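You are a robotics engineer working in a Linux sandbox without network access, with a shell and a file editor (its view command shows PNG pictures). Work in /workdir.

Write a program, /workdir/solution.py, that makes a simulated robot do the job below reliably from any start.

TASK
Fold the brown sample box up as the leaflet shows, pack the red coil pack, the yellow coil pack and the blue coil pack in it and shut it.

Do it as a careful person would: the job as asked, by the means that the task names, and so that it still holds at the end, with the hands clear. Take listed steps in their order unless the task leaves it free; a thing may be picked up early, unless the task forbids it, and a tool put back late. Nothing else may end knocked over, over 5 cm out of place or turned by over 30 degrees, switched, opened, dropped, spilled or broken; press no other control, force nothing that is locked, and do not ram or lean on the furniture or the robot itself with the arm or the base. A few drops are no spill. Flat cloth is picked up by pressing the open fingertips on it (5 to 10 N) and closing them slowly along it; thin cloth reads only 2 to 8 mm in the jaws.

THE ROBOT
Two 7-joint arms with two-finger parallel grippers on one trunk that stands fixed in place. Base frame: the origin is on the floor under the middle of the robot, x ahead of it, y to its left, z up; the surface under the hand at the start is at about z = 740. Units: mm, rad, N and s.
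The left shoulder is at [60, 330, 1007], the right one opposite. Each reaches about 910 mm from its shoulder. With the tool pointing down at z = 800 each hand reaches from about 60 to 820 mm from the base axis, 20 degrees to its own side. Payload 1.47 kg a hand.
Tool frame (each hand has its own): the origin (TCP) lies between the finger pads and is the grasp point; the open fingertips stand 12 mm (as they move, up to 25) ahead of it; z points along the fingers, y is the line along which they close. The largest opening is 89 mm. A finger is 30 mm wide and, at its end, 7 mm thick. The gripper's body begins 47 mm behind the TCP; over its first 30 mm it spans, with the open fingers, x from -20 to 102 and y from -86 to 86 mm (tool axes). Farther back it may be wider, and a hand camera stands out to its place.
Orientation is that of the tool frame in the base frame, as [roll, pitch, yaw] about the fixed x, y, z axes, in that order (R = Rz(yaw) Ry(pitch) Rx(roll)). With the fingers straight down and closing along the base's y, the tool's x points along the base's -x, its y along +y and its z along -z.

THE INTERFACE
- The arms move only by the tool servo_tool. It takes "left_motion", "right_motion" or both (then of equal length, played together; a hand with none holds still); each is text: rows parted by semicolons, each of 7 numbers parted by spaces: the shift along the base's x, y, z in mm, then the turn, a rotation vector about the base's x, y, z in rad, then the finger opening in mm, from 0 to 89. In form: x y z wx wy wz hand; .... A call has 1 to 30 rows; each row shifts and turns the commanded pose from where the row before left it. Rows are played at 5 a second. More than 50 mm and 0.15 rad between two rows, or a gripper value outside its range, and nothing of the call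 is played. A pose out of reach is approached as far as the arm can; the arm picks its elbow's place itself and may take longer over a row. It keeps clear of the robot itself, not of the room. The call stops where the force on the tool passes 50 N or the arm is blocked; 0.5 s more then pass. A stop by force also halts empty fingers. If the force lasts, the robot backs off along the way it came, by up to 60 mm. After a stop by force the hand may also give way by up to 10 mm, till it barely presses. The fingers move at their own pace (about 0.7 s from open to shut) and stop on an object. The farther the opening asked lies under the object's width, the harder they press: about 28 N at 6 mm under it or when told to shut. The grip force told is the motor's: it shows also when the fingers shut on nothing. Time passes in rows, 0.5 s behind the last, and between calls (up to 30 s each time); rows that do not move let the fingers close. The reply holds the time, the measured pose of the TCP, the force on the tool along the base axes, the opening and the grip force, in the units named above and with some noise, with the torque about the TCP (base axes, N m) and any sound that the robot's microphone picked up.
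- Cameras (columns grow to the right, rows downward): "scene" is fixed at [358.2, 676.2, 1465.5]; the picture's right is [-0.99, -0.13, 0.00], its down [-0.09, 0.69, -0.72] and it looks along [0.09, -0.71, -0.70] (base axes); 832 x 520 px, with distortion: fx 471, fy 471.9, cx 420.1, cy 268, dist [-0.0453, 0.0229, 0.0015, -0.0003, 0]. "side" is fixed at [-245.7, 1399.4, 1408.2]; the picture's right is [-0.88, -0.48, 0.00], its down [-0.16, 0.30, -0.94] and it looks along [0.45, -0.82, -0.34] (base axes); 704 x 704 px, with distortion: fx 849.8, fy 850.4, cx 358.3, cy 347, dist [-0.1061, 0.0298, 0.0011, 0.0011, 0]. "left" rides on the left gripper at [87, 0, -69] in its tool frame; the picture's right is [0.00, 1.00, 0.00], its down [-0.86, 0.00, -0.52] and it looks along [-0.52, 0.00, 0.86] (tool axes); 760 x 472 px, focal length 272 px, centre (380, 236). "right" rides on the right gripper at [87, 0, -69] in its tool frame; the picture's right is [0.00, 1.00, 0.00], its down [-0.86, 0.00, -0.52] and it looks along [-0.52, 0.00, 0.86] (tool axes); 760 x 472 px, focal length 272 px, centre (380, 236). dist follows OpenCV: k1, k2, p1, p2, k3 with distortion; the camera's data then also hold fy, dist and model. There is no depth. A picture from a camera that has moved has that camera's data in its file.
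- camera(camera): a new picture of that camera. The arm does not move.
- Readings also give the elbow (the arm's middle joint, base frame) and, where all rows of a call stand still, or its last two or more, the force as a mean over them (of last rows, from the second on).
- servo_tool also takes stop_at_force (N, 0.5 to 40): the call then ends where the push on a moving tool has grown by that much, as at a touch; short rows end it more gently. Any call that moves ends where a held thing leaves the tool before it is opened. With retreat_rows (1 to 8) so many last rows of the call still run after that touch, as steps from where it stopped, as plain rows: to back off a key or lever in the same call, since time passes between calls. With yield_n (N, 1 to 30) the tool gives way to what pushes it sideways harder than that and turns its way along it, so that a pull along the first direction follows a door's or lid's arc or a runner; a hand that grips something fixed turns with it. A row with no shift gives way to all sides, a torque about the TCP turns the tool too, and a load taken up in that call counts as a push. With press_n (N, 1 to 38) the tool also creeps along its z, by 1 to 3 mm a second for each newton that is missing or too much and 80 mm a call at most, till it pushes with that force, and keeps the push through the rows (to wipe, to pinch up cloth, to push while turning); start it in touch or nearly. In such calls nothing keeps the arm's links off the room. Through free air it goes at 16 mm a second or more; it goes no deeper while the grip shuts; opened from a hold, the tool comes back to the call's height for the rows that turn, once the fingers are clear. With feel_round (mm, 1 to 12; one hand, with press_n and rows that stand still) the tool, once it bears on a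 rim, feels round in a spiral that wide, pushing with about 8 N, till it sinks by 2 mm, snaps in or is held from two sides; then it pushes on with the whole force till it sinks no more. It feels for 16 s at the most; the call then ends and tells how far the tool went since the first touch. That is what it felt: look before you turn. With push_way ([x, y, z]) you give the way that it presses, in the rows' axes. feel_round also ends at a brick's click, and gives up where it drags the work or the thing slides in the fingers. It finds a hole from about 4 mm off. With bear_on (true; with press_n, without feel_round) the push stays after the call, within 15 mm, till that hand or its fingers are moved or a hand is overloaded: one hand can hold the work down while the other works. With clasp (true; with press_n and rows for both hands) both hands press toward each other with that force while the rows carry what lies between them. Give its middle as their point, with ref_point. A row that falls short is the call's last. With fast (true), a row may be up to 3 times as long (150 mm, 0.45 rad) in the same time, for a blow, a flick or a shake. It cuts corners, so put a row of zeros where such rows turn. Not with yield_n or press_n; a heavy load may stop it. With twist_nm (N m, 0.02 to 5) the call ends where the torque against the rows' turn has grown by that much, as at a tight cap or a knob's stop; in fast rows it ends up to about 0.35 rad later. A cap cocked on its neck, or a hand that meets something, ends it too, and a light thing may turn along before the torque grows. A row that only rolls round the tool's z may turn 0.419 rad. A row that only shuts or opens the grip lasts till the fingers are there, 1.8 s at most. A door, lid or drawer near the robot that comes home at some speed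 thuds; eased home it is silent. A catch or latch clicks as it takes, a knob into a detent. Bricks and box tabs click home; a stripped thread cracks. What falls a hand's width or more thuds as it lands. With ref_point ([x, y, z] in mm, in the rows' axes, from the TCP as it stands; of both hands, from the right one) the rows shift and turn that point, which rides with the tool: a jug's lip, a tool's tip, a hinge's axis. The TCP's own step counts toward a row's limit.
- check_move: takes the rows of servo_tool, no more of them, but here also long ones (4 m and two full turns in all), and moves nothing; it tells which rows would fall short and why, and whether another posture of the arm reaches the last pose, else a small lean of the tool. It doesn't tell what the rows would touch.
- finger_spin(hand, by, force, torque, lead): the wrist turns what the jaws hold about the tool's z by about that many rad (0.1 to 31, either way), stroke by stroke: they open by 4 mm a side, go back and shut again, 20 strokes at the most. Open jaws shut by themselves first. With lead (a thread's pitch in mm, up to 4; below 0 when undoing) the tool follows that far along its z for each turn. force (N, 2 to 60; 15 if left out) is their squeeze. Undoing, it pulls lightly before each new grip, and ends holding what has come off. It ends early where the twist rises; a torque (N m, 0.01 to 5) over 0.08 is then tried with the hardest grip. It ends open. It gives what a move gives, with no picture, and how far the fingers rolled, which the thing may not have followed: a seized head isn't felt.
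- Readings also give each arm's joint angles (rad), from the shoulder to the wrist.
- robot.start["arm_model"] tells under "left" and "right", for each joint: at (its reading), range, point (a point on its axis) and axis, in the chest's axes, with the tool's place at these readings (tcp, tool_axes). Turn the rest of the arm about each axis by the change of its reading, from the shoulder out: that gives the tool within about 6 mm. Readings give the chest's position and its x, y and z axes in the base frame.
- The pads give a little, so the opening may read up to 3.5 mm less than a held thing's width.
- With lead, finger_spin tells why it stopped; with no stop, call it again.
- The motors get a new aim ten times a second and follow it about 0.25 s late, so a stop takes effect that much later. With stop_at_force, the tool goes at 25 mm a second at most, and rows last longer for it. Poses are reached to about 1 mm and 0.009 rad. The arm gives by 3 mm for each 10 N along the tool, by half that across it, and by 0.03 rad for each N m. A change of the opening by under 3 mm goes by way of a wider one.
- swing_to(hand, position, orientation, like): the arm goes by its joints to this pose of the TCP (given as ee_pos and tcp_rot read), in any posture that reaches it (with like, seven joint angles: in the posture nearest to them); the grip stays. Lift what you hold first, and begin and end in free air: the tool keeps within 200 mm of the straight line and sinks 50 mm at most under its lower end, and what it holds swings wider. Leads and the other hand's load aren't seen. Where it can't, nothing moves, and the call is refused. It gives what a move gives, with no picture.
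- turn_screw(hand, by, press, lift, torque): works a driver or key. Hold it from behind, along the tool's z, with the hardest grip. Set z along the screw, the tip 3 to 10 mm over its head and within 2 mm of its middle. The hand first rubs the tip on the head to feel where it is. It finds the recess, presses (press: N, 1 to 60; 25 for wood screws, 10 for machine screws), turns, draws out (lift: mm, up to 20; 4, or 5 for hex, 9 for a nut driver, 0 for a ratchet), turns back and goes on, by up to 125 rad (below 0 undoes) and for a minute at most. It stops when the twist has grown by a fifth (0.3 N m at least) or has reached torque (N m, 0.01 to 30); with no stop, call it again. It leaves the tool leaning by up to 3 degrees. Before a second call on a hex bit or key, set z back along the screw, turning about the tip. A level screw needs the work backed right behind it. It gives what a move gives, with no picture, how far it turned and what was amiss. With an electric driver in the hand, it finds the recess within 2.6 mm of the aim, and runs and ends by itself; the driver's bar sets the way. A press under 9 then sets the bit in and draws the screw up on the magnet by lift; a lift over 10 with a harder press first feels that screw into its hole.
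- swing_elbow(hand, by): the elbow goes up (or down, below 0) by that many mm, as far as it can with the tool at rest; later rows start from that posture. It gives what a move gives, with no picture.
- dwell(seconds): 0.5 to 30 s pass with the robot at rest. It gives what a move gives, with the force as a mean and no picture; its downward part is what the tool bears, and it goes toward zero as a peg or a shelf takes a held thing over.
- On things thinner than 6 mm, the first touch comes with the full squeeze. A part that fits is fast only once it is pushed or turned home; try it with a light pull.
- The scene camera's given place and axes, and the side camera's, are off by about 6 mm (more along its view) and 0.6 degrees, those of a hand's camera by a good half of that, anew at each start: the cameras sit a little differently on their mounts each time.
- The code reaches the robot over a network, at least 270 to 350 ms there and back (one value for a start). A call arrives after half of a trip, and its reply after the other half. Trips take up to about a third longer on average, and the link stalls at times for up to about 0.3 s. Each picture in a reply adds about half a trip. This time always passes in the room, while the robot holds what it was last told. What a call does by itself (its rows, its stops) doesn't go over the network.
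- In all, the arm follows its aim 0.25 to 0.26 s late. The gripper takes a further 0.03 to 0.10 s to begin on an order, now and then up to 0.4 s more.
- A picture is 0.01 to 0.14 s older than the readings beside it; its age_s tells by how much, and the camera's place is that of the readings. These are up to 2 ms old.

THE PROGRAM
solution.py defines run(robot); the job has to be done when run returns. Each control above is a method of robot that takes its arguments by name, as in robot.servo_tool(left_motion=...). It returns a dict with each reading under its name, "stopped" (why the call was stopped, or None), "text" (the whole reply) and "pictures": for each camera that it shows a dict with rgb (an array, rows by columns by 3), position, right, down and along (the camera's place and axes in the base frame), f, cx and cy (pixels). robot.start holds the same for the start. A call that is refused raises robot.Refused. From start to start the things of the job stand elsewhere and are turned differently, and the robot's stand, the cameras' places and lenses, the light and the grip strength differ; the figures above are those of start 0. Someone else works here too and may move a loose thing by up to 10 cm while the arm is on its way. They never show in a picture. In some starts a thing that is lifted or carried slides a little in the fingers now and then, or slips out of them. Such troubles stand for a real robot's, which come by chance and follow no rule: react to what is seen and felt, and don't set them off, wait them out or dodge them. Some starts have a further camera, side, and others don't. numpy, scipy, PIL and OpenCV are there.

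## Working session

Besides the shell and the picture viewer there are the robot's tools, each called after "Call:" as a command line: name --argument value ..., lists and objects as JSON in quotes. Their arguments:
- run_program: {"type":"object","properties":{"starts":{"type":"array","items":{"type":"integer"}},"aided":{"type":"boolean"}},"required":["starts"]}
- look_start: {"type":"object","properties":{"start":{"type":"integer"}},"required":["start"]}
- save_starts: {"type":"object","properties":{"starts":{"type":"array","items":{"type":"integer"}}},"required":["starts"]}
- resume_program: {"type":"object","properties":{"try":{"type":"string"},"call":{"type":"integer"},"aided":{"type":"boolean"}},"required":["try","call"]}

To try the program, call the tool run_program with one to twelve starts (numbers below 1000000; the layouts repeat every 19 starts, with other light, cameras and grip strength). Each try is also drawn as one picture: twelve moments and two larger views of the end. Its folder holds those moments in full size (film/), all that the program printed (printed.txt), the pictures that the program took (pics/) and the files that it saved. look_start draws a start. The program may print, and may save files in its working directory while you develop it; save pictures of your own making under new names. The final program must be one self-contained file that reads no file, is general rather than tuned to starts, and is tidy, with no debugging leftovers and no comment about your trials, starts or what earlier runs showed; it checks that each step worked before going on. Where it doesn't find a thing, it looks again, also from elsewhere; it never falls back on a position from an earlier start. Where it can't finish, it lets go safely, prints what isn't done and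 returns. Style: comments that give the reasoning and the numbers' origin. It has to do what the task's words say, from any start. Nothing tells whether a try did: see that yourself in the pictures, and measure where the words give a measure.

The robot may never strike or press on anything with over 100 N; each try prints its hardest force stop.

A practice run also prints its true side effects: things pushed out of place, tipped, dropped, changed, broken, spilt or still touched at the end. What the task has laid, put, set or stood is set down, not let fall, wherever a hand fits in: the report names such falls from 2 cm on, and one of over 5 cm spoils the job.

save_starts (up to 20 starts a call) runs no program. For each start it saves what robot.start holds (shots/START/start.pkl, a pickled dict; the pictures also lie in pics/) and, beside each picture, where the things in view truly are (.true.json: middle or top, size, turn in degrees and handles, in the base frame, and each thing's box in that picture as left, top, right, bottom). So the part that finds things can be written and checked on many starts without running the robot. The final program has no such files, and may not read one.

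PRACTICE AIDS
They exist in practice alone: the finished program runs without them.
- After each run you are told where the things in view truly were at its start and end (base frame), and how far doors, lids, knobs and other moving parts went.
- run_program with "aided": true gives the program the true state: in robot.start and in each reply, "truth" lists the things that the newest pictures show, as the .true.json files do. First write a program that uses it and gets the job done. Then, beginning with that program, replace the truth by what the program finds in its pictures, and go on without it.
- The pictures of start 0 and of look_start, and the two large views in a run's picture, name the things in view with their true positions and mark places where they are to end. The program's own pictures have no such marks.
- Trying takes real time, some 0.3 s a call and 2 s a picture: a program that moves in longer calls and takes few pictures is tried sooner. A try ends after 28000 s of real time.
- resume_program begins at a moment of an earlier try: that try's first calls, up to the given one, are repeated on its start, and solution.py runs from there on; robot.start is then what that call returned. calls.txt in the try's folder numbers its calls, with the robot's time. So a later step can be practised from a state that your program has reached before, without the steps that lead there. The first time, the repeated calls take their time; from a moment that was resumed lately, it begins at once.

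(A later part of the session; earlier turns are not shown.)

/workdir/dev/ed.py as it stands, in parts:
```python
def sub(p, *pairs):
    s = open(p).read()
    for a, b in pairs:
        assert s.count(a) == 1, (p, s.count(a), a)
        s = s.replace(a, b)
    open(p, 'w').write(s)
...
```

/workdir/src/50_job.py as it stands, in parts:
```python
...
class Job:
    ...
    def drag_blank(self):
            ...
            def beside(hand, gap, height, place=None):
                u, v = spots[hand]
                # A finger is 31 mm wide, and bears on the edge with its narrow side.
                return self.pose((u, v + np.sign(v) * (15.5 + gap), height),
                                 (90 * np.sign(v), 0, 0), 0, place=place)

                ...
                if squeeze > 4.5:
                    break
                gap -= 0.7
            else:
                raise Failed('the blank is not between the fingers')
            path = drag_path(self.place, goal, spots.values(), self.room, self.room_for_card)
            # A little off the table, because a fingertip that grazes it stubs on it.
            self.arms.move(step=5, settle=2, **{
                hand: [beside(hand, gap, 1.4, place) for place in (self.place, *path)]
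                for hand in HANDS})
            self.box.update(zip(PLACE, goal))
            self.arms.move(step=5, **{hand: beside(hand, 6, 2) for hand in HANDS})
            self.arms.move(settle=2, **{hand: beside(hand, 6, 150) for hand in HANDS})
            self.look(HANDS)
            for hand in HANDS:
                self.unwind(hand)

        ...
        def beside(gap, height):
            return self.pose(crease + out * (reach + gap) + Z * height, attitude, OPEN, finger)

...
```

```bash
cd /workdir; for d in runs/042_start* runs/043_start*; do echo == $d; grep -E "drag_blank:(996|100[0-9]|101[0-9])" $d/log.txt | sed -e 's/J\[[^]]*\]//g' | cut -c1-150 | tail -6; done
```

```text
== runs/042_start311
  36 t78 drag_blank:1004 l(0.5,367.0,0.2) F(-0.2,4.7,1.8) o0  r(0.3,-206.4,0.2) F(-0.0,-2.3,1.0) o0  |  
  37 t79 drag_blank:1004 l(0.5,367.0,0.2) F(-1.1,5.4,2.3) o0  r(0.2,-206.4,0.2) F(0.3,-4.9,1.8) o0  |  
  38 t86 drag_blank:1013 l(-126.0,399.9,0.1) F(-0.4,5.6,1.6) o0  r(-29.8,-165.6,0.1) F(0.8,-9.8,3.9) o0  |  
  39 t89 drag_blank:1013 l(-151.3,405.7,0.1) F(-1.2,5.1,-0.3) o0  r(-36.5,-156.5,0.2) F(2.6,-7.6,3.5) o0  |  
  40 t90 drag_blank:1016 l(0.5,372.0,1.3) F(-0.4,0.0,0.6) o0  r(-0.7,-213.2,2.9) F(-0.2,0.2,1.4) o0  |  
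  41 t92 drag_blank:1017 l(1.9,371.5,149.2) F(-0.3,0.4,0.5) o0  r(-2.5,-212.4,149.2) F(-0.6,-0.1,0.1) o0  |  
== runs/042_start312
  35 t76 drag_blank:1004 l(-0.0,366.7,0.7) F(-0.3,3.7,0.0) o0  r(0.9,-208.0,0.0) F(-0.2,-2.9,1.4) o0  |  
  36 t77 drag_blank:1004 l(-0.4,366.8,0.9) F(-0.5,5.8,0.1) o0  r(0.9,-208.0,0.0) F(0.7,-5.7,1.8) o0  |  
  37 t84 drag_blank:1013 l(-111.1,340.1,0.2) F(-2.0,5.3,0.1) o0  r(2.0,-223.3,0.1) F(1.4,-5.0,0.4) o0  |  
  38 t87 drag_blank:1013 l(-132.5,333.1,0.8) F(-1.8,6.2,0.4) o0  r(2.4,-225.5,0.1) F(0.4,-5.2,0.6) o0  |  
  39 t88 drag_blank:1016 l(0.1,371.7,1.8) F(-0.4,0.3,0.4) o0  r(1.2,-214.5,1.8) F(-0.8,-0.1,-0.4) o0  |  
  40 t90 drag_blank:1017 l(0.2,372.4,149.8) F(-0.3,0.0,0.4) o0  r(0.3,-214.1,150.0) F(-0.1,0.4,-0.3) o0  |  
== runs/042_start313
  33 t68 drag_blank:1004 l(1.5,366.2,0.3) F(0.7,3.0,0.0) o0  r(-106.1,-163.8,1.1) F(0.4,-1.3,0.0) o0  |  
  34 t70 drag_blank:1004 l(1.2,366.3,0.5) F(1.3,2.7,0.3) o0  r(-106.3,-163.6,1.2) F(-1.0,-4.2,1.4) o0  |  
  35 t71 drag_blank:1004 l(1.4,366.2,0.3) F(0.2,4.7,0.0) o0  r(-105.8,-163.9,0.7) F(-0.1,-5.0,1.9) o0  |  
  36 t78 drag_blank:1013 l(74.8,353.5,1.2) F(2.1,5.4,0.0) o0  r(-160.7,-133.0,0.2) F(-1.4,-4.2,2.7) o0  |  
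  37 t79 drag_blank:1016 l(-0.1,372.6,2.3) F(-0.5,0.3,-0.1) o0  r(-106.2,-168.8,2.1) F(0.3,-0.2,0.3) o0  |  
  38 t81 drag_blank:1017 l(-1.5,373.2,149.6) F(0.8,-1.1,0.0) o0  r(-105.8,-169.9,149.2) F(0.3,0.3,-0.1) o0  |  
== runs/042_start314
  35 t71 drag_blank:1004 l(45.4,366.0,0.1) F(0.8,2.8,0.4) o0  r(1.7,-207.8,0.2) F(0.5,-3.9,-0.3) o0  |  
  36 t73 drag_blank:1004 l(45.3,365.9,0.1) F(1.0,5.1,1.9) o0  r(1.1,-207.8,0.2) F(0.1,-4.2,0.8) o0  |  
  37 t80 drag_blank:1013 l(147.1,420.8,0.0) F(2.0,4.8,0.5) o0  r(-74.4,-110.7,0.4) F(-1.6,-5.2,0.1) o0  |  
  38 t85 drag_blank:1013 l(188.6,412.1,0.2) F(1.9,3.5,2.0) o0  r(-131.9,-67.1,0.2) F(-2.2,-4.6,-0.9) o0  |  
  39 t86 drag_blank:1016 l(46.0,372.4,1.1) F(0.2,0.2,0.6) o0  r(1.2,-212.8,2.8) F(0.1,-0.1,0.3) o0  |  
  40 t88 drag_blank:1017 l(45.0,369.6,147.9) F(0.1,0.4,0.6) o0  r(1.0,-212.4,151.1) F(0.3,0.1,-0.1) o0  |  
== runs/042_start315
  34 t72 drag_blank:1004 l(45.5,365.8,0.4) F(0.4,3.9,0.5) o0  r(-0.2,-209.0,0.7) F(-0.6,-5.1,0.3) o0  |  
  35 t74 drag_blank:1004 l(45.4,365.8,0.4) F(0.6,4.3,-0.2) o0  r(-0.1,-209.0,0.7) F(-1.0,-4.9,0.5) o0  |  
  36 t81 drag_blank:1013 l(109.7,317.0,1.4) F(3.1,5.6,-0.2) o0  r(-135.1,-205.1,0.3) F(-2.6,-4.8,-0.3) o0  |  
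  37 t86 drag_blank:1013 l(137.9,267.4,1.9) F(3.6,5.2,-0.4) o0  r(-211.9,-191.0,0.3) F(-4.2,-5.6,1.7) o0  |  
  38 t87 drag_blank:1016 l(44.3,370.3,2.2) F(0.8,-0.6,0.1) o0  r(-0.7,-213.8,2.8) F(0.7,-0.4,-0.2) o0  |  
  39 t89 drag_blank:1017 l(43.9,371.5,147.7) F(-1.1,-0.1,0.9) o0  r(-1.0,-215.6,150.2) F(-1.0,-0.8,0.6) o0  |  
== runs/042_start316
  80 t157 drag_blank:1004 l(1.2,366.2,0.3) F(0.2,2.8,0.3) o0  r(0.2,-207.6,1.7) F(-0.1,-2.8,-1.4) o0  |  
  81 t158 drag_blank:1004 l(0.9,366.2,0.7) F(0.5,2.9,-0.2) o0  r(1.1,-207.7,0.3) F(-1.3,-3.8,2.3) o0  |  
  82 t160 drag_blank:1004 l(0.9,366.0,0.7) F(-0.6,5.3,-0.2) o0  r(1.1,-207.8,0.2) F(0.4,-7.0,4.3) o0  |  
  83 t167 drag_blank:1013 l(41.9,477.6,0.3) F(1.0,4.5,0.0) o0  r(-13.3,-93.4,0.1) F(-0.7,-6.1,2.9) o0  |  
  84 t168 drag_blank:1016 l(-1.1,372.1,1.1) F(0.2,-0.7,-0.4) o0  r(0.5,-214.3,2.0) F(0.4,-0.3,0.3) o0  |  
  85 t170 drag_blank:1017 l(-0.3,371.6,149.7) F(0.5,-0.3,0.2) o0  r(0.2,-212.3,149.4) F(-0.9,-0.2,-1.2) o0  |  
== runs/042_start317
  35 t69 drag_blank:1004 l(-0.6,365.0,1.0) F(-0.2,2.3,0.1) o0  r(-0.1,-207.7,0.3) F(0.9,-2.2,0.0) o0  |  
  36 t71 drag_blank:1004 l(-0.5,365.1,1.2) F(-0.4,4.6,1.3) o0  r(-0.1,-207.8,0.4) F(-0.5,-4.4,0.1) o0  |  
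  37 t78 drag_blank:1013 l(-100.9,303.2,0.7) F(-1.6,3.4,-0.3) o0  r(28.4,-254.7,0.7) F(0.4,-2.6,-0.1) o0  |  
  38 t79 drag_blank:1013 l(-100.9,303.2,0.7) F(-1.1,3.5,0.0) o0  r(28.5,-254.7,0.7) F(0.5,-3.5,0.2) o0  |  
  39 t80 drag_blank:1016 l(0.5,371.7,2.3) F(-0.5,0.3,0.6) o0  r(-0.3,-213.9,3.0) F(0.4,0.1,-0.2) o0  |  
  40 t82 drag_blank:1017 l(-0.4,372.6,151.3) F(-0.7,0.7,0.9) o0  r(-1.1,-213.8,150.2) F(1.0,-0.7,-0.3) o0  |  
== runs/042_start318
  32 t65 drag_blank:1004 l(0.1,366.9,0.3) F(-0.4,3.3,-0.8) o0  r(74.5,-208.1,0.2) F(0.6,-2.3,0.7) o0  |  
  33 t67 drag_blank:1004 l(0.1,366.7,0.4) F(-0.2,3.4,-0.2) o0  r(74.7,-208.3,0.1) F(0.2,-3.3,-0.5) o0  |  
  34 t68 drag_blank:1004 l(0.4,366.5,0.3) F(-1.6,5.2,1.7) o0  r(75.0,-208.5,0.0) F(0.7,-4.1,0.0) o0  |  
  35 t75 drag_blank:1013 l(76.5,354.9,0.1) F(-2.9,6.4,3.6) o0  r(53.8,-223.9,0.1) F(-0.3,-4.7,0.5) o0  |  
  36 t76 drag_blank:1016 l(-1.5,371.0,0.1) F(-0.4,-0.5,0.2) o0  r(73.5,-212.0,3.2) F(-0.3,-0.5,0.3) o0  |  
  37 t78 drag_blank:1017 l(2.1,374.4,150.2) F(0.2,0.3,0.6) o0  r(72.7,-213.3,149.7) F(0.1,-0.3,0.0) o0  |  
== runs/042_start319
  33 t73 drag_blank:1004 l(-0.1,365.9,0.8) F(0.5,0.9,0.5) o0  r(-105.5,-163.6,-0.1) F(-0.9,-6.9,5.8) o0  |  
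  34 t75 drag_blank:1004 l(0.4,365.7,0.7) F(0.1,3.9,-0.5) o0  r(-105.5,-163.5,-0.1) F(-1.2,-7.6,7.7) o0  |  
  35 t82 drag_blank:1013 l(-116.0,375.6,0.9) F(-0.1,3.0,0.9) o0  r(-136.1,-163.0,0.0) F(1.2,-4.0,1.9) o0  |  
  36 t84 drag_blank:1013 l(-139.1,376.8,0.9) F(-0.9,3.9,0.2) o0  r(-140.9,-161.8,0.0) F(3.8,-5.7,3.9) o0  |  
  37 t86 drag_blank:1016 l(1.0,371.6,2.0) F(-0.3,-0.2,-0.7) o0  r(-105.4,-166.5,0.2) F(-0.3,0.0,0.3) o0  |  
  38 t88 drag_blank:1017 l(0.2,371.7,151.1) F(0.3,0.0,-0.3) o0  r(-106.5,-166.2,148.8) F(0.3,0.3,0.6) o0  |  
== runs/042_start322
  33 t63 drag_blank:1004 l(0.5,366.4,0.2) F(-0.3,5.2,1.4) o0  r(-20.3,-208.0,0.3) F(-1.0,-3.3,1.2) o0  |  
  34 t64 drag_blank:1004 l(0.6,366.5,0.2) F(-0.8,4.6,0.7) o0  r(-21.0,-207.8,0.3) F(-0.4,-5.8,2.3) o0  |  
  35 t72 drag_blank:1013 l(-116.4,393.5,1.4) F(-2.3,6.5,-0.7) o0  r(45.9,-157.7,0.3) F(-1.1,-7.3,2.9) o0  |  
  36 t73 drag_blank:1013 l(-116.5,393.4,1.4) F(-2.3,6.6,-0.5) o0  r(46.0,-157.6,0.2) F(-0.8,-8.6,3.9) o0  |  
  37 t74 drag_blank:1016 l(0.1,371.8,1.7) F(-0.7,0.4,-0.4) o0  r(-19.2,-213.5,1.8) F(-1.4,0.3,0.3) o0  |  
  38 t76 drag_blank:1017 l(2.7,373.4,149.5) F(-0.3,0.2,-1.1) o0  r(-19.3,-213.8,150.8) F(0.1,-0.4,0.3) o0  |  
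== runs/043_start107
  34 t68 drag_blank:1004 l(0.2,365.0,0.2) F(-0.9,5.7,0.7) o0  r(105.9,-164.8,0.4) F(1.0,-3.8,0.3) o0  |  
  35 t75 drag_blank:1013 l(61.5,491.9,1.2) F(0.5,2.0,-0.1) o0  r(112.2,-45.5,0.9) F(0.1,-3.3,0.0) o0  | rfe=1 
  36 t82 drag_blank:1013 l(124.0,620.7,1.3) F(-0.4,2.9,0.5) o0  r(118.2,81.3,1.3) F(-0.4,-3.8,0.4) o0  | rfe=1 
  37 t84 drag_blank:1013 l(126.5,625.4,1.4) F(0.6,3.9,-0.6) o0  r(117.7,86.4,1.1) F(0.9,-2.7,0.1) o0  | rfe=1 
  38 t85 drag_blank:1017 l(2.0,372.1,1.8) F(-0.5,-0.3,-0.5) o0  r(105.5,-170.0,2.3) F(-0.4,-0.8,-0.1) o0  | rfe=1 
  39 t87 drag_blank:1018 l(2.0,371.4,150.0) F(-0.4,0.3,-0.6) o0  r(105.7,-170.3,149.9) F(-0.3,-0.8,0.9) o0  | rfe=1 
== runs/043_start12
  55 t108 drag_blank:1004 l(44.9,364.8,0.0) F(1.9,4.8,0.6) o0  r(-0.1,-208.0,0.2) F(-0.3,-3.8,0.4) o0  |  
  56 t110 drag_blank:1004 l(44.9,364.8,0.0) F(-0.3,5.4,0.8) o0  r(-0.2,-208.0,0.3) F(-0.3,-6.4,0.3) o0  |  
  57 t117 drag_blank:1013 l(175.3,402.2,0.8) F(3.0,5.4,-0.3) o0  r(-10.9,-141.7,0.3) F(-2.0,-5.4,-0.4) o0  |  
  58 t120 drag_blank:1013 l(211.2,409.1,0.7) F(2.3,5.0,0.2) o0  r(-14.5,-119.8,0.8) F(-2.0,-5.4,0.1) o0  |  
  59 t122 drag_blank:1017 l(45.0,371.0,1.3) F(-0.2,0.5,0.5) o0  r(0.3,-213.4,2.3) F(-1.0,0.0,0.1) o0  |  
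  60 t124 drag_blank:1018 l(44.1,370.4,149.2) F(-0.2,0.2,-0.4) o0  r(0.4,-214.4,149.2) F(0.3,-0.5,-0.1) o0  |  
== runs/043_start208
  35 t76 drag_blank:1004 l(-0.2,365.2,0.4) F(-0.3,2.3,1.4) o0  r(-20.0,-207.5,0.2) F(0.7,-2.6,1.4) o0  |  
  36 t77 drag_blank:1004 l(-0.1,365.3,0.4) F(0.5,4.2,1.3) o0  r(-20.5,-207.5,0.1) F(1.0,-4.8,2.2) o0  |  
  37 t84 drag_blank:1013 l(-107.1,391.8,0.1) F(-0.9,3.0,1.9) o0  r(39.8,-162.1,0.1) F(1.1,-4.9,1.6) o0  |  
  38 t86 drag_blank:1013 l(-117.5,393.7,0.2) F(-0.8,5.3,1.3) o0  r(45.6,-155.3,0.3) F(1.5,-5.0,-0.1) o0  |  
  39 t88 drag_blank:1017 l(-0.5,370.6,0.1) F(-0.5,-3.5,4.7) o0  r(-20.5,-211.9,2.3) F(0.6,0.4,0.0) o0  |  
  40 t90 drag_blank:1018 l(-2.1,372.6,150.1) F(0.1,0.2,0.2) o0  r(-17.6,-211.0,151.1) F(-0.2,-0.5,0.0) o0  |  
== runs/043_start31
  36 t78 drag_blank:1004 l(0.3,365.0,0.3) F(-1.4,6.6,0.7) o0  r(105.9,-164.0,0.3) F(0.8,-6.8,-0.1) o0  |  
  37 t85 drag_blank:1013 l(61.8,492.0,1.6) F(-0.1,5.6,0.5) o0  r(113.6,-44.6,0.6) F(0.4,-4.6,-0.2) o0  |  
  38 t92 drag_blank:1013 l(125.9,620.7,2.1) F(-0.2,3.5,0.1) o0  r(119.2,82.1,1.1) F(-0.0,-4.8,0.5) o0  | rfe=1 
  39 t93 drag_blank:1013 l(126.8,625.1,1.3) F(-0.1,4.4,-0.1) o0  r(119.0,86.5,0.7) F(-0.0,-4.7,1.3) o0  |  
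  40 t95 drag_blank:1017 l(1.8,372.9,2.1) F(0.2,0.2,0.4) o0  r(105.6,-168.5,1.8) F(-0.6,0.3,-0.4) o0  | rfe=1 
  41 t97 drag_blank:1018 l(2.8,372.1,150.2) F(0.5,0.4,-0.1) o0  r(105.2,-168.9,150.8) F(0.1,-1.3,0.0) o0  | rfe=1 
== runs/043_start315
  34 t72 drag_blank:1004 l(45.1,365.2,0.6) F(-0.2,4.7,0.3) o0  r(-0.5,-209.3,0.2) F(-0.7,-3.8,-0.4) o0  |  
  35 t74 drag_blank:1004 l(45.1,365.2,0.6) F(1.1,4.9,0.2) o0  r(-0.5,-209.2,0.1) F(-1.3,-5.1,0.9) o0  |  
  36 t81 drag_blank:1013 l(107.6,319.9,1.8) F(2.4,5.6,-0.2) o0  r(-129.7,-205.9,0.2) F(-2.7,-5.7,-0.2) o0  |  
  37 t86 drag_blank:1013 l(138.0,267.5,3.1) F(5.0,5.6,-0.5) o0  r(-211.0,-191.2,0.2) F(-3.9,-5.8,1.5) o0  |  
  38 t88 drag_blank:1017 l(44.9,370.3,2.8) F(0.5,-1.4,-0.5) o0  r(-1.0,-213.2,2.0) F(0.4,0.3,0.1) o0  |  
  39 t90 drag_blank:1018 l(43.6,370.6,147.8) F(-0.3,0.2,-0.4) o0  r(-0.4,-214.5,149.2) F(-0.1,-0.1,-0.1) o0  |  
== runs/043_start316
  34 t67 drag_blank:1004 l(-0.7,365.4,0.1) F(-1.2,2.8,0.4) o0  r(104.8,-164.0,0.3) F(-0.2,-3.5,-0.1) o0  |  
  35 t68 drag_blank:1004 l(-0.9,365.4,0.0) F(-0.3,5.5,0.3) o0  r(105.6,-163.8,0.3) F(1.1,-3.6,-0.2) o0  |  
  36 t75 drag_blank:1013 l(54.3,470.6,1.8) F(-0.3,3.2,0.6) o0  r(105.3,-66.4,2.2) F(0.4,-2.7,-0.1) o0  | rfe=2 
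  37 t82 drag_blank:1013 l(111.6,578.8,2.2) F(0.6,2.4,-0.1) o0  r(104.3,40.4,1.8) F(-1.0,-3.5,0.2) o0  | rfe=1 
  38 t83 drag_blank:1017 l(0.1,371.4,1.7) F(0.9,-0.5,-0.2) o0  r(104.8,-169.5,2.5) F(0.2,-0.9,-0.1) o0  | rfe=1 
  39 t85 drag_blank:1018 l(-0.2,371.3,150.9) F(0.1,-0.5,-0.2) o0  r(104.7,-170.5,149.3) F(-1.4,0.0,-0.2) o0  | rfe=1 
```

```bash
cd /workdir; python3 - <<'E'
exec(open('dev/ed.py').read())
sub('src/50_job.py',("beside(hand, gap, 1.4, place)","beside(hand, gap, 1.0, place)"))
E
./mk.sh; cat src/10_box.py; awk 'length>110' solution.py | wc -l; awk '{ if (length>m) m=length } END {print m}' solution.py; grep -nE "open\(|truth|pickle|import |print\(" solution.py
```

```text
1597 solution.py
"""Fold the sample box as its leaflet shows, pack the three coil packs in it and shut it.

The leaflet's steps: 2 sides up, 3 front ears in, 4 front wall up, 5 inner wall rolled over
until its tabs are in their slots, 6 back ears in, 7 back wall up, 8 wings and flap of the lid
folded, 9 lid shut with wings and flap inside.

The box is followed with a model of its hinged panels, whose outline is fitted to the edges
between brown card and green table in the pictures. Units are mm, degrees, N and s.
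"""
from collections import namedtuple
from contextlib import suppress

import cv2
import numpy as np
from scipy.optimize import least_squares
from scipy.spatial.transform import Rotation

X, Y, Z = np.eye(3)
HANDS = ('left', 'right')
TABLE = 740.0


class Failed(Exception):
    """A step could not be done; the text says why."""


def turn(axis, degrees):
    """Rotation matrix about a unit axis."""
    return cv2.Rodrigues(np.radians(degrees) * np.asarray(axis, float))[0]


def tool_axes(attitude):
    """Axes with z pointing down, turned by a yaw and then leaned toward x and y."""
    yaw, lean_x, lean_y = attitude
    return turn((-lean_y, lean_x, 0), 1) @ turn(Z, yaw) @ np.diag([1.0, -1.0, -1.0])


def cos(degrees):
    return np.cos(np.radians(degrees))


def sin(degrees):
    return np.sin(np.radians(degrees))


# ---------------------------------------------------------------------------------------------
# The box. Its frame has the origin on the table under the middle of the floor, u toward the
# right side and v toward the lid. All sizes are measured on the flat blank.

CARD = 3.0                                    # thickness; the creases turn about its middle
SIDE_U, WING_U, EAR_V = 86.5, 82.2, 88.1
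FRONT_V, TOP_V, INNER_V, INNER_END, TAB_END = -91.6, -139.6, -146.5, -192.1, -195.1
BACK_V, LID_V, FLAP_V, FLAP_END = 91.7, 139.1, 312.1, 350.6
SIDE_END, WING_END, FRONT_EAR_END, BACK_EAR_END = 134.0, 121.4, -148.0, 142.3
SIGN = {'left': -1, 'right': 1}


def panel_table():
    """name: (parent, point on the crease, direction away from the crease, convex outline)."""
    def across(half):
        return half + [(-u, v) for u, v in half[::-1]]

    # Floor and back wall both turn about the back crease, so that either may lie on the table.
    panels = {
        'floor': (None, (0, BACK_V), -Y, across([(SIDE_U, FRONT_V), (SIDE_U, BACK_V)])),
        'front wall': ('floor', (0, FRONT_V), -Y, across([(87, FRONT_V), (87, TOP_V)])),
        'wall top': ('front wall', (0, TOP_V), -Y, across([(87, TOP_V), (87, INNER_V)])),
        'inner wall': ('wall top', (0, INNER_V), -Y, across([(83, INNER_V), (80.5, INNER_END)])),
        'back wall': (None, (0, BACK_V), Y, across([(86, BACK_V), (86, LID_V)])),
        'lid': ('back wall', (0, LID_V), Y, across([(WING_U, LID_V), (WING_U, FLAP_V)])),
        'flap': ('lid', (0, FLAP_V), Y, across([(76, FLAP_V), (65, FLAP_END)])),
    }
    for side, s in SIGN.items():
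        outlines = {
            'side': [(SIDE_U, -EAR_V), (SIDE_END, -EAR_V), (SIDE_END, EAR_V), (SIDE_U, EAR_V)],
            'front ear': [(89, -EAR_V), (132, -EAR_V), (132, -127.5), (122, FRONT_EAR_END),
                          (89, FRONT_EAR_END)],
            'back ear': [(89, EAR_V), (132, EAR_V), (132, 122), (122, BACK_EAR_END),
                         (89, BACK_EAR_END)],
            'wing': [(WING_U, 145), (90, 148), (100, 155), (110, 168), (WING_END, 188),
                     (WING_END, 289), (WING_U, 303.5)],
            'tab': [(30, INNER_END), (63, INNER_END), (63, TAB_END), (30, TAB_END)],
        }
        creases = {
            'side': ('floor', (s * SIDE_U, 0), s * X),
            'front ear': (side + ' side', (0, -EAR_V), -Y),
            'back ear': (side + ' side', (0, EAR_V), Y),
            'wing': ('lid', (s * WING_U, 0), s * X),
            'tab': ('inner wall', (0, INNER_END), -Y),
        }
        for part, outline in outlines.items():
            panels[side + ' ' + part] = (*creases[part], [(s * u, v) for u, v in outline])
    return panels


PANELS = panel_table()
CORNERS = [np.array([(u, v, z) for z in (0, CARD) for u, v in panel[3]], float)
           for panel in PANELS.values()]
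PLACE = ('x', 'y', 'yaw')


def panel_frames(state):
    """For each panel, the rotation and shift from the flat blank's coordinates to the base's.

    A state holds the box's place, its creases' angles, the cameras' errors and the table's map."""
    frames = {None: (turn(Z, state['yaw']), np.array([state['x'], state['y'], TABLE]))}
    for name, (parent, (u, v), out, _) in PANELS.items():
        R, t = frames[parent]
        crease = np.array([u, v, CARD / 2])
        fold = turn((out[1], -out[0], 0), state[name])
        frames[name] = (R @ fold, t + R @ (crease - fold @ crease))
    return frames


def box_corners(state):
    """The corners of all panels in the base frame, one array a panel."""
    frames = panel_frames(state)
    return [corners @ frames[name][0].T + frames[name][1] for name, corners in zip(PANELS, CORNERS)]


0
107
10:from collections import namedtuple
11:from contextlib import suppress
13:import cv2
14:import numpy as np
15:from scipy.optimize import least_squares
16:from scipy.spatial.transform import Rotation
488:        self.offset = dict.fromkeys(HANDS, np.zeros(3))     # of each arm's readings from the truth
1193:            print('The front wall stands, but its tabs were not both heard to click home.')
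1589:                print('Could not %s: %s.' % (name, trouble))
1593:                    print('Could not take the hands away: %s.' % trouble)
1595:            print('Not done:', '; '.join(name for name, _ in steps[done:]) + '.')
1597:    print('The box is folded, packed and shut.')
```

```bash
cd /workdir; cat src/20_vision.py
```

```text
# ---------------------------------------------------------------------------------------------
# Seeing. Shapes are compared as shadows: what they hide of the table, seen from the camera.

CELL = 3.0                                    # mm a cell, in maps of the table
MAP_X, MAP_Y = np.arange(0, 1050, CELL), np.arange(-750, 900, CELL)
MAP_POINTS = np.stack(np.broadcast_arrays(MAP_X[None], MAP_Y[:, None], TABLE), -1)
# A camera's errors: turn (degrees) and shift (mm) on its mount, with the spreads that the robot's
# description gives; how far edges seem to swell (pixels); and its arm's offset in x and y (mm).
CAMERA_SPREAD = {'scene': np.array([0.6] * 3 + [6.0] * 3 + [0.7, 0.1, 0.1]),
                 **{hand: np.array([0.35] * 3 + [3.5] * 3 + [0.7, 1.0, 1.0]) for hand in HANDS}}


def is_table(rgb):
    r, g, b = np.moveaxis(rgb, -1, 0)
    return (g - r > 0.25 * (g + r) + 4) & (b < 1.4 * g)


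def is_card(rgb):
    r, g, b = np.moveaxis(rgb, -1, 0)
    return (r > 0.95 * g) & (r < 2 * g) & (r - b > 0.12 * (r + b) + 7)


def cells(points):
    """Column and row in a map of the table."""
    return (points[..., :2] - (MAP_X[0], MAP_Y[0])) / CELL


def read_map(values, points):
    column, row = np.moveaxis(np.round(cells(points)).astype(int), -1, 0)
    return values[np.clip(row, 0, len(MAP_Y) - 1), np.clip(column, 0, len(MAP_X) - 1)]


def painted(shapes):
    """A map that is 1 within any of these convex sets of points."""
    mask = np.zeros(MAP_POINTS.shape[:2], np.uint8)
    for points in shapes:
        hull = cv2.convexHull(np.round(cells(points) * 16).astype(np.int32))
        cv2.fillConvexPoly(mask, hull, 1, shift=4)
    return mask


class View:
    """One picture and the camera that took it."""

    def __init__(self, camera, picture):
        self.camera = camera
        self.rgb = cv2.GaussianBlur(np.asarray(picture['rgb'], np.float32), (0, 0), 0.6)
        if camera in HANDS:
            self.rgb[int(0.86 * len(self.rgb)):] = 0          # the gripper's own body
        self.position = np.array(picture['position'], float)
        self.axes = np.array([picture[key] for key in ('right', 'down', 'along')], float)
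        self.focal = np.array([picture['f'], picture.get('fy', picture['f'])])
        self.centre = np.array([picture['cx'], picture['cy']])
        self.dist = np.array(picture.get('dist', np.zeros(5)), float)

    def mounted(self, state):
        """The camera's true place and axes."""
        error = state[self.camera]
        return (self.position + error[3:6] @ self.axes + (*error[7:], 0),
                cv2.Rodrigues(np.radians(error[:3]))[0] @ self.axes)

    def pixels(self, state, points):
        position, axes = self.mounted(state)
        p = (points - position) @ axes.T
        depth = np.maximum(p[..., 2], 1.0)
        x, y = np.clip(p[..., 0] / depth, -3, 3), np.clip(p[..., 1] / depth, -3, 3)
        k1, k2, p1, p2, k3 = self.dist
        r2 = x * x + y * y
        radial = 1 + r2 * (k1 + r2 * (k2 + r2 * k3))
        bent = np.stack([x * radial + 2 * p1 * x * y + p2 * (r2 + 2 * x * x),
                         y * radial + 2 * p2 * x * y + p1 * (r2 + 2 * y * y)], -1)
        return np.where(p[..., 2:] > 1, bent * self.focal + self.centre, -1e4)

    def colours(self, pixels):
        """Colours at a 2-D array of pixels; black, which is no class, outside the picture."""
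        return cv2.remap(self.rgb, pixels.astype(np.float32), None, cv2.INTER_LINEAR)

    def shadow(self, state, points):
        position, _ = self.mounted(state)
        height = position[2] - TABLE
        drop = np.maximum(position[2] - points[..., 2:], 0.1 * height)
        flat = position + (points - position) * height / drop
        flat[..., 2] = TABLE
        return flat

    def on_table(self, state, pixels):
        """The points of the table that lie behind these pixels."""
        position, axes = self.mounted(state)
        rays = cv2.undistortPoints(((pixels - self.centre) / self.focal)[:, None], np.eye(3), self.dist)
        rays = np.c_[rays[:, 0], np.ones(len(pixels))] @ axes
        return position + rays * (position[2] - TABLE) / np.maximum(-rays[:, 2:], 0.05)

    def table_map(self, state):
        """The picture as if painted on the table."""
        return self.colours(self.pixels(state, MAP_POINTS))


def silhouette(state, view):
    """Points along the box's outline against the table: their panels, their places on the flat
    blank, and their pixels with the outward direction there."""
    rims, parts = [], []
    for k, corners in enumerate(box_corners(state)):
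        flat = view.shadow(state, corners)
        first = cv2.convexHull(flat[:, :2].astype(np.float32), returnPoints=False)[:, 0]
        second = np.roll(first, -1)
        along = flat[second] - flat[first]
        along /= np.linalg.norm(along, axis=1, keepdims=True) + 1e-9
        outward = np.cross(along, Z)
        rims.append((outward, (outward * flat[first]).sum(1)))
        for i, j, a, n in zip(first, second, along, outward):
            count = int(np.linalg.norm(corners[j] - corners[i]) / 4)
            if count:
                share = (np.arange(count)[:, None] + 0.5) / count
                parts.append((np.full(count, k),
                              CORNERS[k][i] + share * (CORNERS[k][j] - CORNERS[k][i]),
                              corners[i] + share * (corners[j] - corners[i]),
                              np.tile(a, (count, 1)), np.tile(n, (count, 1))))
    panel, local, points, along, outward = map(np.concatenate, zip(*parts))
    flat = view.shadow(state, points)
    # Only edges with 4 mm of table beside them count, which leaves out creases and slits.
    probes = flat + outward * np.array([0.2, 2.0, 4.0])[:, None, None]
    free = ~np.any([(probes @ normals.T < offsets).all(-1) for normals, offsets in rims], (0, 1))
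    free &= read_map(state['table'], probes[-1]) > 0
    pixel = view.pixels(state, flat)
    tangent = view.pixels(state, flat + along) - pixel
    normal = tangent[:, ::-1] * (1, -1) / (np.linalg.norm(tangent, axis=1, keepdims=True) + 1e-9)
    normal *= np.sign(((view.pixels(state, flat + outward) - pixel) * normal).sum(1))[:, None]
    free &= ((pixel > 4) & (pixel < np.array(view.rgb.shape[1::-1]) - 5)).all(1)
    return panel[free], local[free], pixel[free], normal[free]


def edge_marks(state, view, reach):
    """The silhouette's points for which card meets table within `reach` pixels, and where."""
    panel, local, pixel, normal = silhouette(state, view)
    if not len(panel):
        return panel, local, pixel, normal
    steps = np.arange(-reach - 3, reach + 3.1, 0.5)
    rgb = view.colours(pixel[:, None] + steps[:, None] * normal[:, None])
    green = rgb[..., 1] - rgb[..., 0]
    slope = green[:, 2:] - green[:, :-2]
    middle = slope[:, 5:-5]
    peak = (middle >= slope[:, 4:-6]) & (middle >= slope[:, 6:-4])
    strength = middle * (peak & is_card(rgb[:, :-12]) & is_table(rgb[:, 12:]))
    strength = strength / (1 + np.abs(steps[6:-6]) / reach)
    rows, best = np.arange(len(panel)), strength.argmax(1)
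    a, b, c = (slope[rows, best + 5 + d] for d in (-1, 0, 1))
    offset = steps[best + 6] + 0.25 * (c - a) / np.maximum(2 * b - a - c, 1e-3)
    found = strength[rows, best] > 3
    return panel[found], local[found], (pixel + offset[:, None] * normal)[found], normal[found]


def misses(state, views, marks):
    """How many pixels the model's outline lies outside each marked edge."""
    frames = panel_frames(state)
    R, t = (np.array([frames[name][i] for name in PANELS]) for i in (0, 1))
    result = []
    for view, (panel, local, pixel, normal) in zip(views, marks):
        points = np.einsum('nij,nj->ni', R[panel], local) + t[panel]
        result.append(((view.pixels(state, points) - pixel) * normal).sum(1) + state[view.camera][6])
    return np.concatenate(result)


def fit(state, views, spreads, reaches=(10, 5, 2.5)):
    """Fit the entries named in `spreads`, each tied to its old value by that much."""
    old = np.hstack([state[key] for key in spreads])
    scale = np.hstack(list(spreads.values()))
    ends = np.cumsum([np.size(spread) for spread in spreads.values()])

    def changed(p):
        parts = np.split(old + p * scale, ends[:-1])
        return {**state, **{key: v if len(v) > 1 else v[0] for key, v in zip(spreads, parts)}}

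    p = np.zeros(len(old))
    for reach in reaches:
        marks = [edge_marks(changed(p), view, reach) for view in views]
        for _ in range(3):
            miss = misses(changed(p), views, marks)
            slopes = np.array([misses(changed(p + d), views, marks) - miss
                               for d in np.eye(len(p)) * 0.01]) / 0.01
            # Cauchy weights, so that an edge of something else counts for little.
            weighted = slopes / (1 + (miss / (0.25 * reach)) ** 2)
            p -= np.linalg.solve(weighted @ slopes.T + np.eye(len(p)), weighted @ miss + p)
    return changed(p)


def agreement(state, views, panels=PANELS):
    """Counts of outline points of these panels that the pictures confirm and contradict."""
    chosen = [k for k, name in enumerate(PANELS) if name in panels]
    confirmed = contradicted = 0
    for view in views:
        panel, _, pixel, normal = silhouette(state, view)
        own = np.isin(panel, chosen)
        if own.any():
            rgb = view.colours(pixel[own, None] + np.array([[-2.5], [2.5]]) * normal[own, None])
            card, table = is_card(rgb), is_table(rgb)
            confirmed += (card[:, 0] & table[:, 1]).sum()
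            contradicted += (table[:, 0] | card[:, 1]).sum()
    return int(confirmed), int(contradicted)


def evidence(state, view):
    """A map that speaks for the box where it is positive and against it where negative.

    Table that shows rules the box out, while other things than the box may be brown."""
    rgb = view.table_map(state)
    return ((0.5 * is_card(rgb) - is_table(rgb)) * state['table']).astype(np.float32)


def shade(state, view):
    return painted([view.shadow(state, corners) for corners in box_corners(state)])


def scan(state, views, choices):
    """Of these sets of angles, the one that suits the pictures best; the old one if none is better."""
    maps = [evidence(state, view) for view in views]

    def score(choice):
        return (sum((shade({**state, **choice}, view) * m).sum() for view, m in zip(views, maps))
                - 0.1 * sum(abs(angle - state[name]) for name, angle in choice.items()))

    return {**state, **max([{}, *choices], key=score)}


def search(state, views, yaws, radius):
    """The place within `radius` where the box as it is folded suits the pictures best."""
    maps = [evidence(state, view) for view in views]
    shifts = np.arange(-int(radius / CELL), int(radius / CELL) + 1)
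    best, found = -np.inf, state
    for yaw in yaws:
        score = 0
        for view, m in zip(views, maps):
            # Card must lie just inside the outline and table just outside it.
            inside = shade({**state, 'yaw': yaw}, view)
            band = np.ones((9, 9), np.uint8)
            pattern = 2.0 * inside - cv2.dilate(inside, band) - cv2.erode(inside, band)
            left, top, width, height = cv2.boundingRect(cv2.dilate(inside, band))
            around = np.pad(m, shifts[-1])[top:top + height + 2 * shifts[-1],
                                           left:left + width + 2 * shifts[-1]]
            pattern = pattern[top:top + height, left:left + width].astype(np.float32)
            score = score + cv2.matchTemplate(around, pattern, cv2.TM_CCORR)
        row, column = np.unravel_index(score.argmax(), score.shape)
        if score[row, column] > best:
            best = score[row, column]
            found = {**state, 'yaw': yaw, 'x': state['x'] + shifts[column] * CELL,
                     'y': state['y'] + shifts[row] * CELL}
    return found


def first_guess():
    """A flat blank in the middle of an endless table, and cameras as they are given."""
    return {'x': 450.0, 'y': 100.0, 'yaw': 0.0, **dict.fromkeys(PANELS, 0.0),
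            **{camera: np.zeros(9) for camera in CAMERA_SPREAD},
            'table': np.ones(MAP_POINTS.shape[:2], np.uint8)}


def room_map(free):
    """The distance to the nearest place that is not free; below zero within such places."""
    free = free.astype(np.uint8)
    return CELL * (cv2.distanceTransform(free, cv2.DIST_L2, 3)
                   - cv2.distanceTransform(1 - free, cv2.DIST_L2, 3))


Pack = namedtuple('Pack', 'pose width misfit')
PACK_LENGTH, PACK_WIDTH, PACK_HEIGHT = 110.0, 34.0, 22.0
BOARD = 6.0                                   # thickness of the board that the packs lie on
PACK_COLOURS = {
    'red': lambda r, g, b: (r > 1.9 * g + 8) & (g < 1.5 * b + 8),
    'yellow': lambda r, g, b: (b < 0.5 * g - 5) & (g > 0.7 * r) & (g < 1.1 * r),
    'blue': lambda r, g, b: (b > 1.45 * g + 4) & (b > 1.7 * r),
}
COMPASS = np.arange(0, 360, 10)
WAYS = np.array([cos(COMPASS), sin(COMPASS), 0 * COMPASS])


def pack_shadow(state, view, colour):
    """The points of the table behind a pack's coloured pixels, or None. The colour runs all round
    the white label, so these points' convex hull is the pack's shadow."""
    mask = PACK_COLOURS[colour](*np.moveaxis(view.rgb, -1, 0)).astype(np.uint8)
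    mask = cv2.morphologyEx(mask, cv2.MORPH_OPEN, np.ones((2, 2), np.uint8))
    if len(rows) < 30:
        return None
    points = view.on_table(state, np.c_[columns, rows] - 0.5)
    label = cv2.connectedComponents(mask)[1][rows, columns] * read_map(state['table'], points)
    sizes = np.bincount(label, minlength=2)
    sizes[0] = 0
    if sizes.max() < 30:
        return None
    middle = points[label == sizes.argmax()].mean(0)
    near = np.linalg.norm(points - middle, axis=1) < 1.4 * PACK_LENGTH
    return points[near & (sizes[label] > 0.01 * sizes.max())]


def block_misses(state, view, extent, pose, width):
    """How far a block's shadow exceeds this extent in each direction. The block's pose is the
    middle of its top and the attitude of a hand that grips it across this width."""
    block = np.array([(a * PACK_LENGTH / 2, b * width / 2, c * (PACK_WIDTH + PACK_HEIGHT - width))
                      for a in (-1, 1) for b in (-1, 1) for c in (0, 1)])
    return (view.shadow(state, block @ tool_axes(pose[3:]).T + pose[:3]) @ WAYS).max(0) - extent


def find_pack(state, view, colour):
    """The pack of this colour, taken to lie level on its face or its edge; or None."""
    points = pack_shadow(state, view, colour)
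    if points is None:
        return None
    extent = (points @ WAYS).max(0)
    # What shows round the pack tells whether it lies on the table, in the box or on the board.
    around = view.colours(view.pixels(state, points[(points @ WAYS).argmax(0)] + 4 * WAYS.T)[None])
    base = 0.0 if is_table(around).mean() > 0.7 else CARD if is_card(around).mean() > 0.5 else BOARD
    start = [*points.mean(0)[:2], COMPASS[np.argmin(extent + np.roll(extent, len(extent) // 2))] + 90]

    def fitted(width):
        def pose(p):
            return np.array([p[0], p[1], TABLE + base + PACK_WIDTH + PACK_HEIGHT - width, p[2], 0, 0])

        result = least_squares(lambda p: block_misses(state, view, extent, pose(p), width), start,
                               loss='soft_l1')
        return Pack(pose(result.x), width, np.sqrt(np.mean(result.fun ** 2)))

    flat, on_edge = fitted(PACK_WIDTH), fitted(PACK_HEIGHT)
    return on_edge if on_edge.misfit < 0.6 * flat.misfit else flat


def find_leaning_pack(state, views, colour, guess):
    """The pack that lies at any height and lean near this pose, from several pictures; or None."""
    shadows = [(view, pack_shadow(state, view, colour)) for view in views]
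    extents = [(view, (points @ WAYS).max(0)) for view, points in shadows if points is not None]
    if len(extents) < 2:
        return None

    def residuals(pose, width):
        miss = np.hstack([block_misses(state, *seen, pose, width) for seen in extents])
        return np.where(miss > 0, 0.5 * miss, miss)           # a wall may hide a part of the pack

    fits = [(least_squares(residuals, guess + (0, 0, 15, 0, *lean), loss='soft_l1', args=(width,)),
             width) for width in (PACK_WIDTH, PACK_HEIGHT)
            for lean in ((20, 0), (-20, 0), (0, 20), (0, -20))]
    packs = [Pack(result.x, width, np.sqrt(np.mean(result.fun ** 2))) for result, width in fits
             if np.hypot(*result.x[4:]) < 47]
    return min(packs, key=lambda pack: pack.misfit, default=None)
```

```bash
cd /workdir; python3 - <<'E'
import ast,re,collections
src=open('solution.py').read()
t=ast.parse(src)
defs=[]
for n in t.body:
    if isinstance(n,(ast.FunctionDef,ast.ClassDef)):
        defs.append(n.name)
        if isinstance(n,ast.ClassDef):
            defs+= [m.name for m in n.body if isinstance(m,ast.FunctionDef)]
    elif isinstance(n,ast.Assign):
        for tg in n.targets:
            defs+=[x.id for x in ast.walk(tg) if isinstance(x,ast.Name)]
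    elif isinstance(n,(ast.Import,ast.ImportFrom)):
        defs+=[(a.asname or a.name) for a in n.names]
use=collections.Counter()
for n in ast.walk(t):
    if isinstance(n,ast.Name) and isinstance(n.ctx,ast.Load): use[n.id]+=1
    if isinstance(n,ast.Attribute): use[n.attr]+=1
print('unused',[d for d in defs if not use[d]])
# unused args / locals
for f in ast.walk(t):
    if isinstance(f,ast.FunctionDef):
        loads={x.id for x in ast.walk(f) if isinstance(x,ast.Name) and isinstance(x.ctx,ast.Load)}
        st={x.id for x in ast.walk(f) if isinstance(x,ast.Name) and isinstance(x.ctx,ast.Store)}|{a.arg for a in f.args.args}
        u=[s for s in st-loads if s not in('_','self')]
        if u: print(f.name,u)
E
grep -niE "#.*(start |trial|run [0-9]|earlier|practice|tested|debug|todo)" solution.py
```

```text
unused ['__init__', '__init__', '__init__', 'run']
```

Call:
run_program --starts '[401,402,403,404,405,406,407,408,409,410,411]' --aided false

```text
start 401: the program ran to its end; ended at 1125 s after 526 calls; force stops 0; side effects: none; picture: runs/044_start401/film.png
truly, at the start (base frame, mm): brown sample box middle [420.0, 192.0, 741.0], turned 15.0 degrees; red coil pack middle [555.0, -222.0, 757.0], turned 71.0 degrees; brown sample box inside top [419.0, 194.0, 743.0], turned 15.0 degrees; yellow coil pack middle [493.0, -198.0, 757.0], turned 66.0 degrees; blue coil pack middle [431.0, -175.0, 757.0], turned 70.0 degrees; sample board middle [493.0, -198.0, 743.0], turned 69.0 degrees; brown sample box front wall middle [449.0, 80.0, 741.0], turned to -0.0 degrees (shut 90.0, open 0.0); brown sample box wall top middle [456.0, 54.0, 741.0], turned to -0.0 degrees (shut 90.0, open 0.0); brown sample box right side middle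 [527.0, 221.0, 741.0], turned to 0.0 degrees (shut 90.0, open 0.0); brown sample box left side middle [313.0, 164.0, 741.0], turned to 0.0 degrees (shut 90.0, open 0.0); brown sample box right front ear middle [556.0, 107.0, 741.0], turned to -0.0 degrees (shut 90.0, open 0.0); brown sample box inner wall middle [463.0, 28.0, 741.0], turned to 0.0 degrees (shut 90.0, open 0.0); brown sample box left front ear middle [343.0, 51.0, 741.0], turned to -0.0 degrees (shut 90.0, open 0.0); brown sample box back wall middle [390.0, 304.0, 741.0], turned to -0.0 degrees (shut 90.0, open 0.0); box leaflet middle [718.0, 156.0, 873.0], turned -84.0 degrees; brown sample box right back ear middle [497.0, 332.0, 741.0], turned to 0.0 degrees (shut 90.0, open 0.0)
truly, at the end (base frame, mm): brown sample box middle [402.0, 122.0, 741.0], turned -1.0 degrees; red coil pack middle [403.0, 77.0, 754.0], turned 179.0 degrees; brown sample box inside top [402.0, 124.0, 743.0], turned -1.0 degrees; yellow coil pack middle [406.0, 133.0, 754.0], turned 179.0 degrees; blue coil pack middle [404.0, 179.0, 754.0], turned 179.0 degrees; brown sample box wall top middle [400.0, 34.0, 790.0], turned to 86.6 degrees (shut 90.0, open 0.0); brown sample box front wall middle [400.0, 30.0, 766.0], turned to 89.4 degrees (shut 90.0, open 0.0); brown sample box inner wall middle [400.0, 38.0, 766.0], turned to 92.6 degrees (shut 90.0, open 0.0); brown sample box lid flap middle [400.0, 42.0, 763.0], turned to 85.0 degrees (shut 90.0, open 0.0); brown sample box left front ear middle [343.0, 35.0, 766.0], turned to 89.6 degrees (shut 90.0, open 0.0); brown sample box right front ear middle [458.0, 33.0, 766.0], turned to 89.6 degrees (shut 90.0, open 0.0); brown sample box lid middle [402.0, 129.0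, 786.0], turned to 94.7 degrees (shut 90.0, open 0.0); brown sample box left side middle [316.0, 124.0, 766.0], turned to 89.6 degrees (shut 90.0, open 0.0); brown sample box left lid wing middle [320.0, 129.0, 767.0], turned to 87.8 degrees (shut 90.0, open 0.0); brown sample box right side middle [489.0, 120.0, 766.0], turned to 89.6 degrees (shut 90.0, open 0.0); brown sample box right lid wing middle [484.0, 125.0, 767.0], turned to 90.5 degrees (shut 90.0, open 0.0)
truly, parts that move: brown sample box front wall turns from 90 (shut) to 0 (open) degrees: -0 at the start, -0.1 to 90.7 on the way, 89.4 at the end; brown sample box wall top turns from 90 (shut) to 0 (open) degrees: -0 at the start, -0 to 98.1 on the way, 86.6 at the end; brown sample box right side turns from 90 (shut) to 0 (open) degrees: 0 at the start, 0 to 145.2 on the way, 89.6 at the end; brown sample box left side turns from 90 (shut) to 0 (open) degrees: 0 at the start, 0 to 154.4 on the way, 89.6 at the end; brown sample box right front ear turns from 90 (shut) to 0 (open) degrees: -0 at the start, -25 to 136.5 on the way, 89.6 at the end; brown sample box inner wall turns from 90 (shut) to 0 (open) degrees: 0 at the start, 0 to 110.1 on the way, 92.6 at the end; brown sample box left front ear turns from 90 (shut) to 0 (open) degrees: -0 at the start, -57.9 to 141.1 on the way, 89.6 at the end; brown sample box back wall turns from 90 (shut) to 0 (open) degrees: -0 at the start, -0 to 90.5 on the way, 87.5 at the end
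Could not shut the box: the lid does not stay shut.
The box is folded, packed and shut.

start 402: the program ran to its end; ended at 1002 s after 488 calls; force stops 0; side effects: none; picture: runs/044_start402/film.png
truly, at the start (base frame, mm): brown sample box middle [472.0, 227.0, 741.0], turned 31.0 degrees; red coil pack middle [620.0, -195.0, 757.0], turned 61.0 degrees; brown sample box inside top [471.0, 228.0, 743.0], turned 31.0 degrees; yellow coil pack middle [563.0, -160.0, 757.0], turned 56.0 degrees; blue coil pack middle [507.0, -126.0, 757.0], turned 60.0 degrees; brown sample box left side middle [377.0, 171.0, 741.0], turned to 0.0 degrees (shut 90.0, open 0.0); sample board middle [563.0, -160.0, 743.0], turned 59.0 degrees; brown sample box left back ear middle [318.0, 270.0, 741.0], turned to 0.0 degrees (shut 90.0, open 0.0); brown sample box back wall middle [413.0, 327.0, 741.0], turned to -0.0 degrees (shut 90.0, open 0.0); brown sample box left front ear middle [437.0, 70.0, 741.0], turned to -0.0 degrees (shut 90.0, open 0.0); brown sample box front wall middle [531.0, 127.0, 741.0], turned to -0.0 degrees (shut 90.0, open 0.0); brown sample box wall top middle [545.0, 104.0, 741.0], turned to -0.0 degrees (shut 90.0, open 0.0); brown sample box right side middle [567.0, 283.0, 741.0], turned to 0.0 degrees (shut 90.0, open 0.0); brown sample box inner wall middle [559.0, 81.0, 741.0], turned to 0.0 degrees (shut 90.0, open 0.0); brown sample box right back ear middle [508.0, 382.0, 741.0], turned to 0.0 degrees (shut 90.0, open 0.0); brown sample box right front ear middle [627.0, 182.0, 741.0], turned to -0.0 degrees (shut 90.0, open 0.0)
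truly, at the end (base frame, mm): brown sample box middle [461.0, 152.0, 741.0], turned -2.0 degrees; red coil pack middle [463.0, 107.0, 754.0], turned 178.0 degrees; brown sample box inside top [461.0, 153.0, 743.0], turned -2.0 degrees; yellow coil pack middle [563.0, -160.0, 757.0], turned 56.0 degrees; blue coil pack middle [507.0, -126.0, 757.0], turned 60.0 degrees; brown sample box lid flap middle [470.0, 424.0, 883.0], turned to 66.9 degrees (shut 90.0, open 0.0); brown sample box lid middle [467.0, 355.0, 816.0], turned to -1.2 degrees (shut 90.0, open 0.0); brown sample box left lid wing middle [385.0, 350.0, 834.0], turned to 89.1 degrees (shut 90.0, open 0.0); brown sample box right lid wing middle [550.0, 345.0, 834.0], turned to 86.3 degrees (shut 90.0, open 0.0); sample board middle [563.0, -160.0, 743.0], turned 59.0 degrees; brown sample box wall top middle [458.0, 63.0, 790.0], turned to 87.8 degrees (shut 90.0, open 0.0); brown sample box front wall middle [458.0, 60.0, 766.0], turned to 89.4 degrees (shut 90.0, open 0.0); brown sample box inner wall middle [458.0, 67.0, 766.0], turned to 91.3 degrees (shut 90.0, open 0.0); brown sample box right front ear middle [516.0, 61.0, 766.0], turned to 89.6 degrees (shut 90.0, open 0.0); brown sample box left front ear middle [401.0, 65.0, 766.0], turned to 89.6 degrees (shut 90.0, open 0.0); brown sample box back wall middle [465.0, 263.0, 755.0], turned to 34.5 degrees (shut 90.0, open 0.0)
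truly, parts that move: brown sample box left side turns from 90 (shut) to 0 (open) degrees: 0 at the start, 0 to 155 on the way, 89.7 at the end; brown sample box left back ear turns from 90 (shut) to 0 (open) degrees: 0 at the start, -59.8 to 137.3 on the way, 85 at the end; brown sample box back wall turns from 90 (shut) to 0 (open) degrees: -0 at the start, -0.4 to 90.5 on the way, 34.5 at the end; brown sample box left front ear turns from 90 (shut) to 0 (open) degrees: -0 at the start, -59.8 to 136.8 on the way, 89.6 at the end; brown sample box front wall turns from 90 (shut) to 0 (open) degrees: -0 at the start, -0.1 to 90.7 on the way, 89.4 at the end; brown sample box wall top turns from 90 (shut) to 0 (open) degrees: -0 at the start, -0 to 98.4 on the way, 87.8 at the end; brown sample box right side turns from 90 (shut) to 0 (open) degrees: 0 at the start, 0 to 145.3 on the way, 89.1 at the end; brown sample box inner wall turns from 90 (shut) to 0 (open) degrees: 0 at the start, 0 to 108.8 on the way, 91.3 at the end
Could not pack the yellow coil pack: the yellow pack does not lie still.
Could not pack the yellow coil pack: the yellow pack is not to be seen whole.
Could not pack the yellow coil pack: the yellow pack does not lie still.
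Could not pack the yellow coil pack: the yellow pack is not to be seen whole.
Not done: pack the yellow coil pack; pack the blue coil pack; swing the lid over; shut the box.

start 403: the program ran to its end; ended at 1040 s after 498 calls; force stops 0; side effects: none; picture: runs/044_start403/film.png
truly, at the start (base frame, mm): brown sample box middle [421.0, 64.0, 741.0], turned 29.0 degrees; red coil pack middle [556.0, -183.0, 757.0], turned -126.0 degrees; brown sample box inside top [421.0, 65.0, 743.0], turned 29.0 degrees; yellow coil pack middle [608.0, -224.0, 757.0], turned -131.0 degrees; blue coil pack middle [660.0, -265.0, 757.0], turned -127.0 degrees; brown sample box right side middle [518.0, 117.0, 741.0], turned to 0.0 degrees (shut 90.0, open 0.0); brown sample box back wall middle [366.0, 165.0, 741.0], turned to -0.0 degrees (shut 90.0, open 0.0); brown sample box right back ear middle [463.0, 218.0, 741.0], turned to 0.0 degrees (shut 90.0, open 0.0); brown sample box left front ear middle [381.0, -93.0, 741.0], turned to -0.0 degrees (shut 90.0, open 0.0); brown sample box inner wall middle [503.0, -86.0, 741.0], turned to 0.0 degrees (shut 90.0, open 0.0); brown sample box wall top middle [490.0, -62.0, 741.0], turned to -0.0 degrees (shut 90.0, open 0.0); brown sample box left side middle [324.0, 10.0, 741.0], turned to 0.0 degrees (shut 90.0, open 0.0); brown sample box left back ear middle [269.0, 112.0, 741.0], turned to 0.0 degrees (shut 90.0, open 0.0); brown sample box front wall middle [477.0, -38.0, 741.0], turned to -0.0 degrees (shut 90.0, open 0.0); brown sample box lid middle [313.0, 262.0, 741.0], turned to -0.0 degrees (shut 90.0, open 0.0); brown sample box right front ear middle [575.0, 14.0, 741.0], turned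 to -0.0 degrees (shut 90.0, open 0.0)
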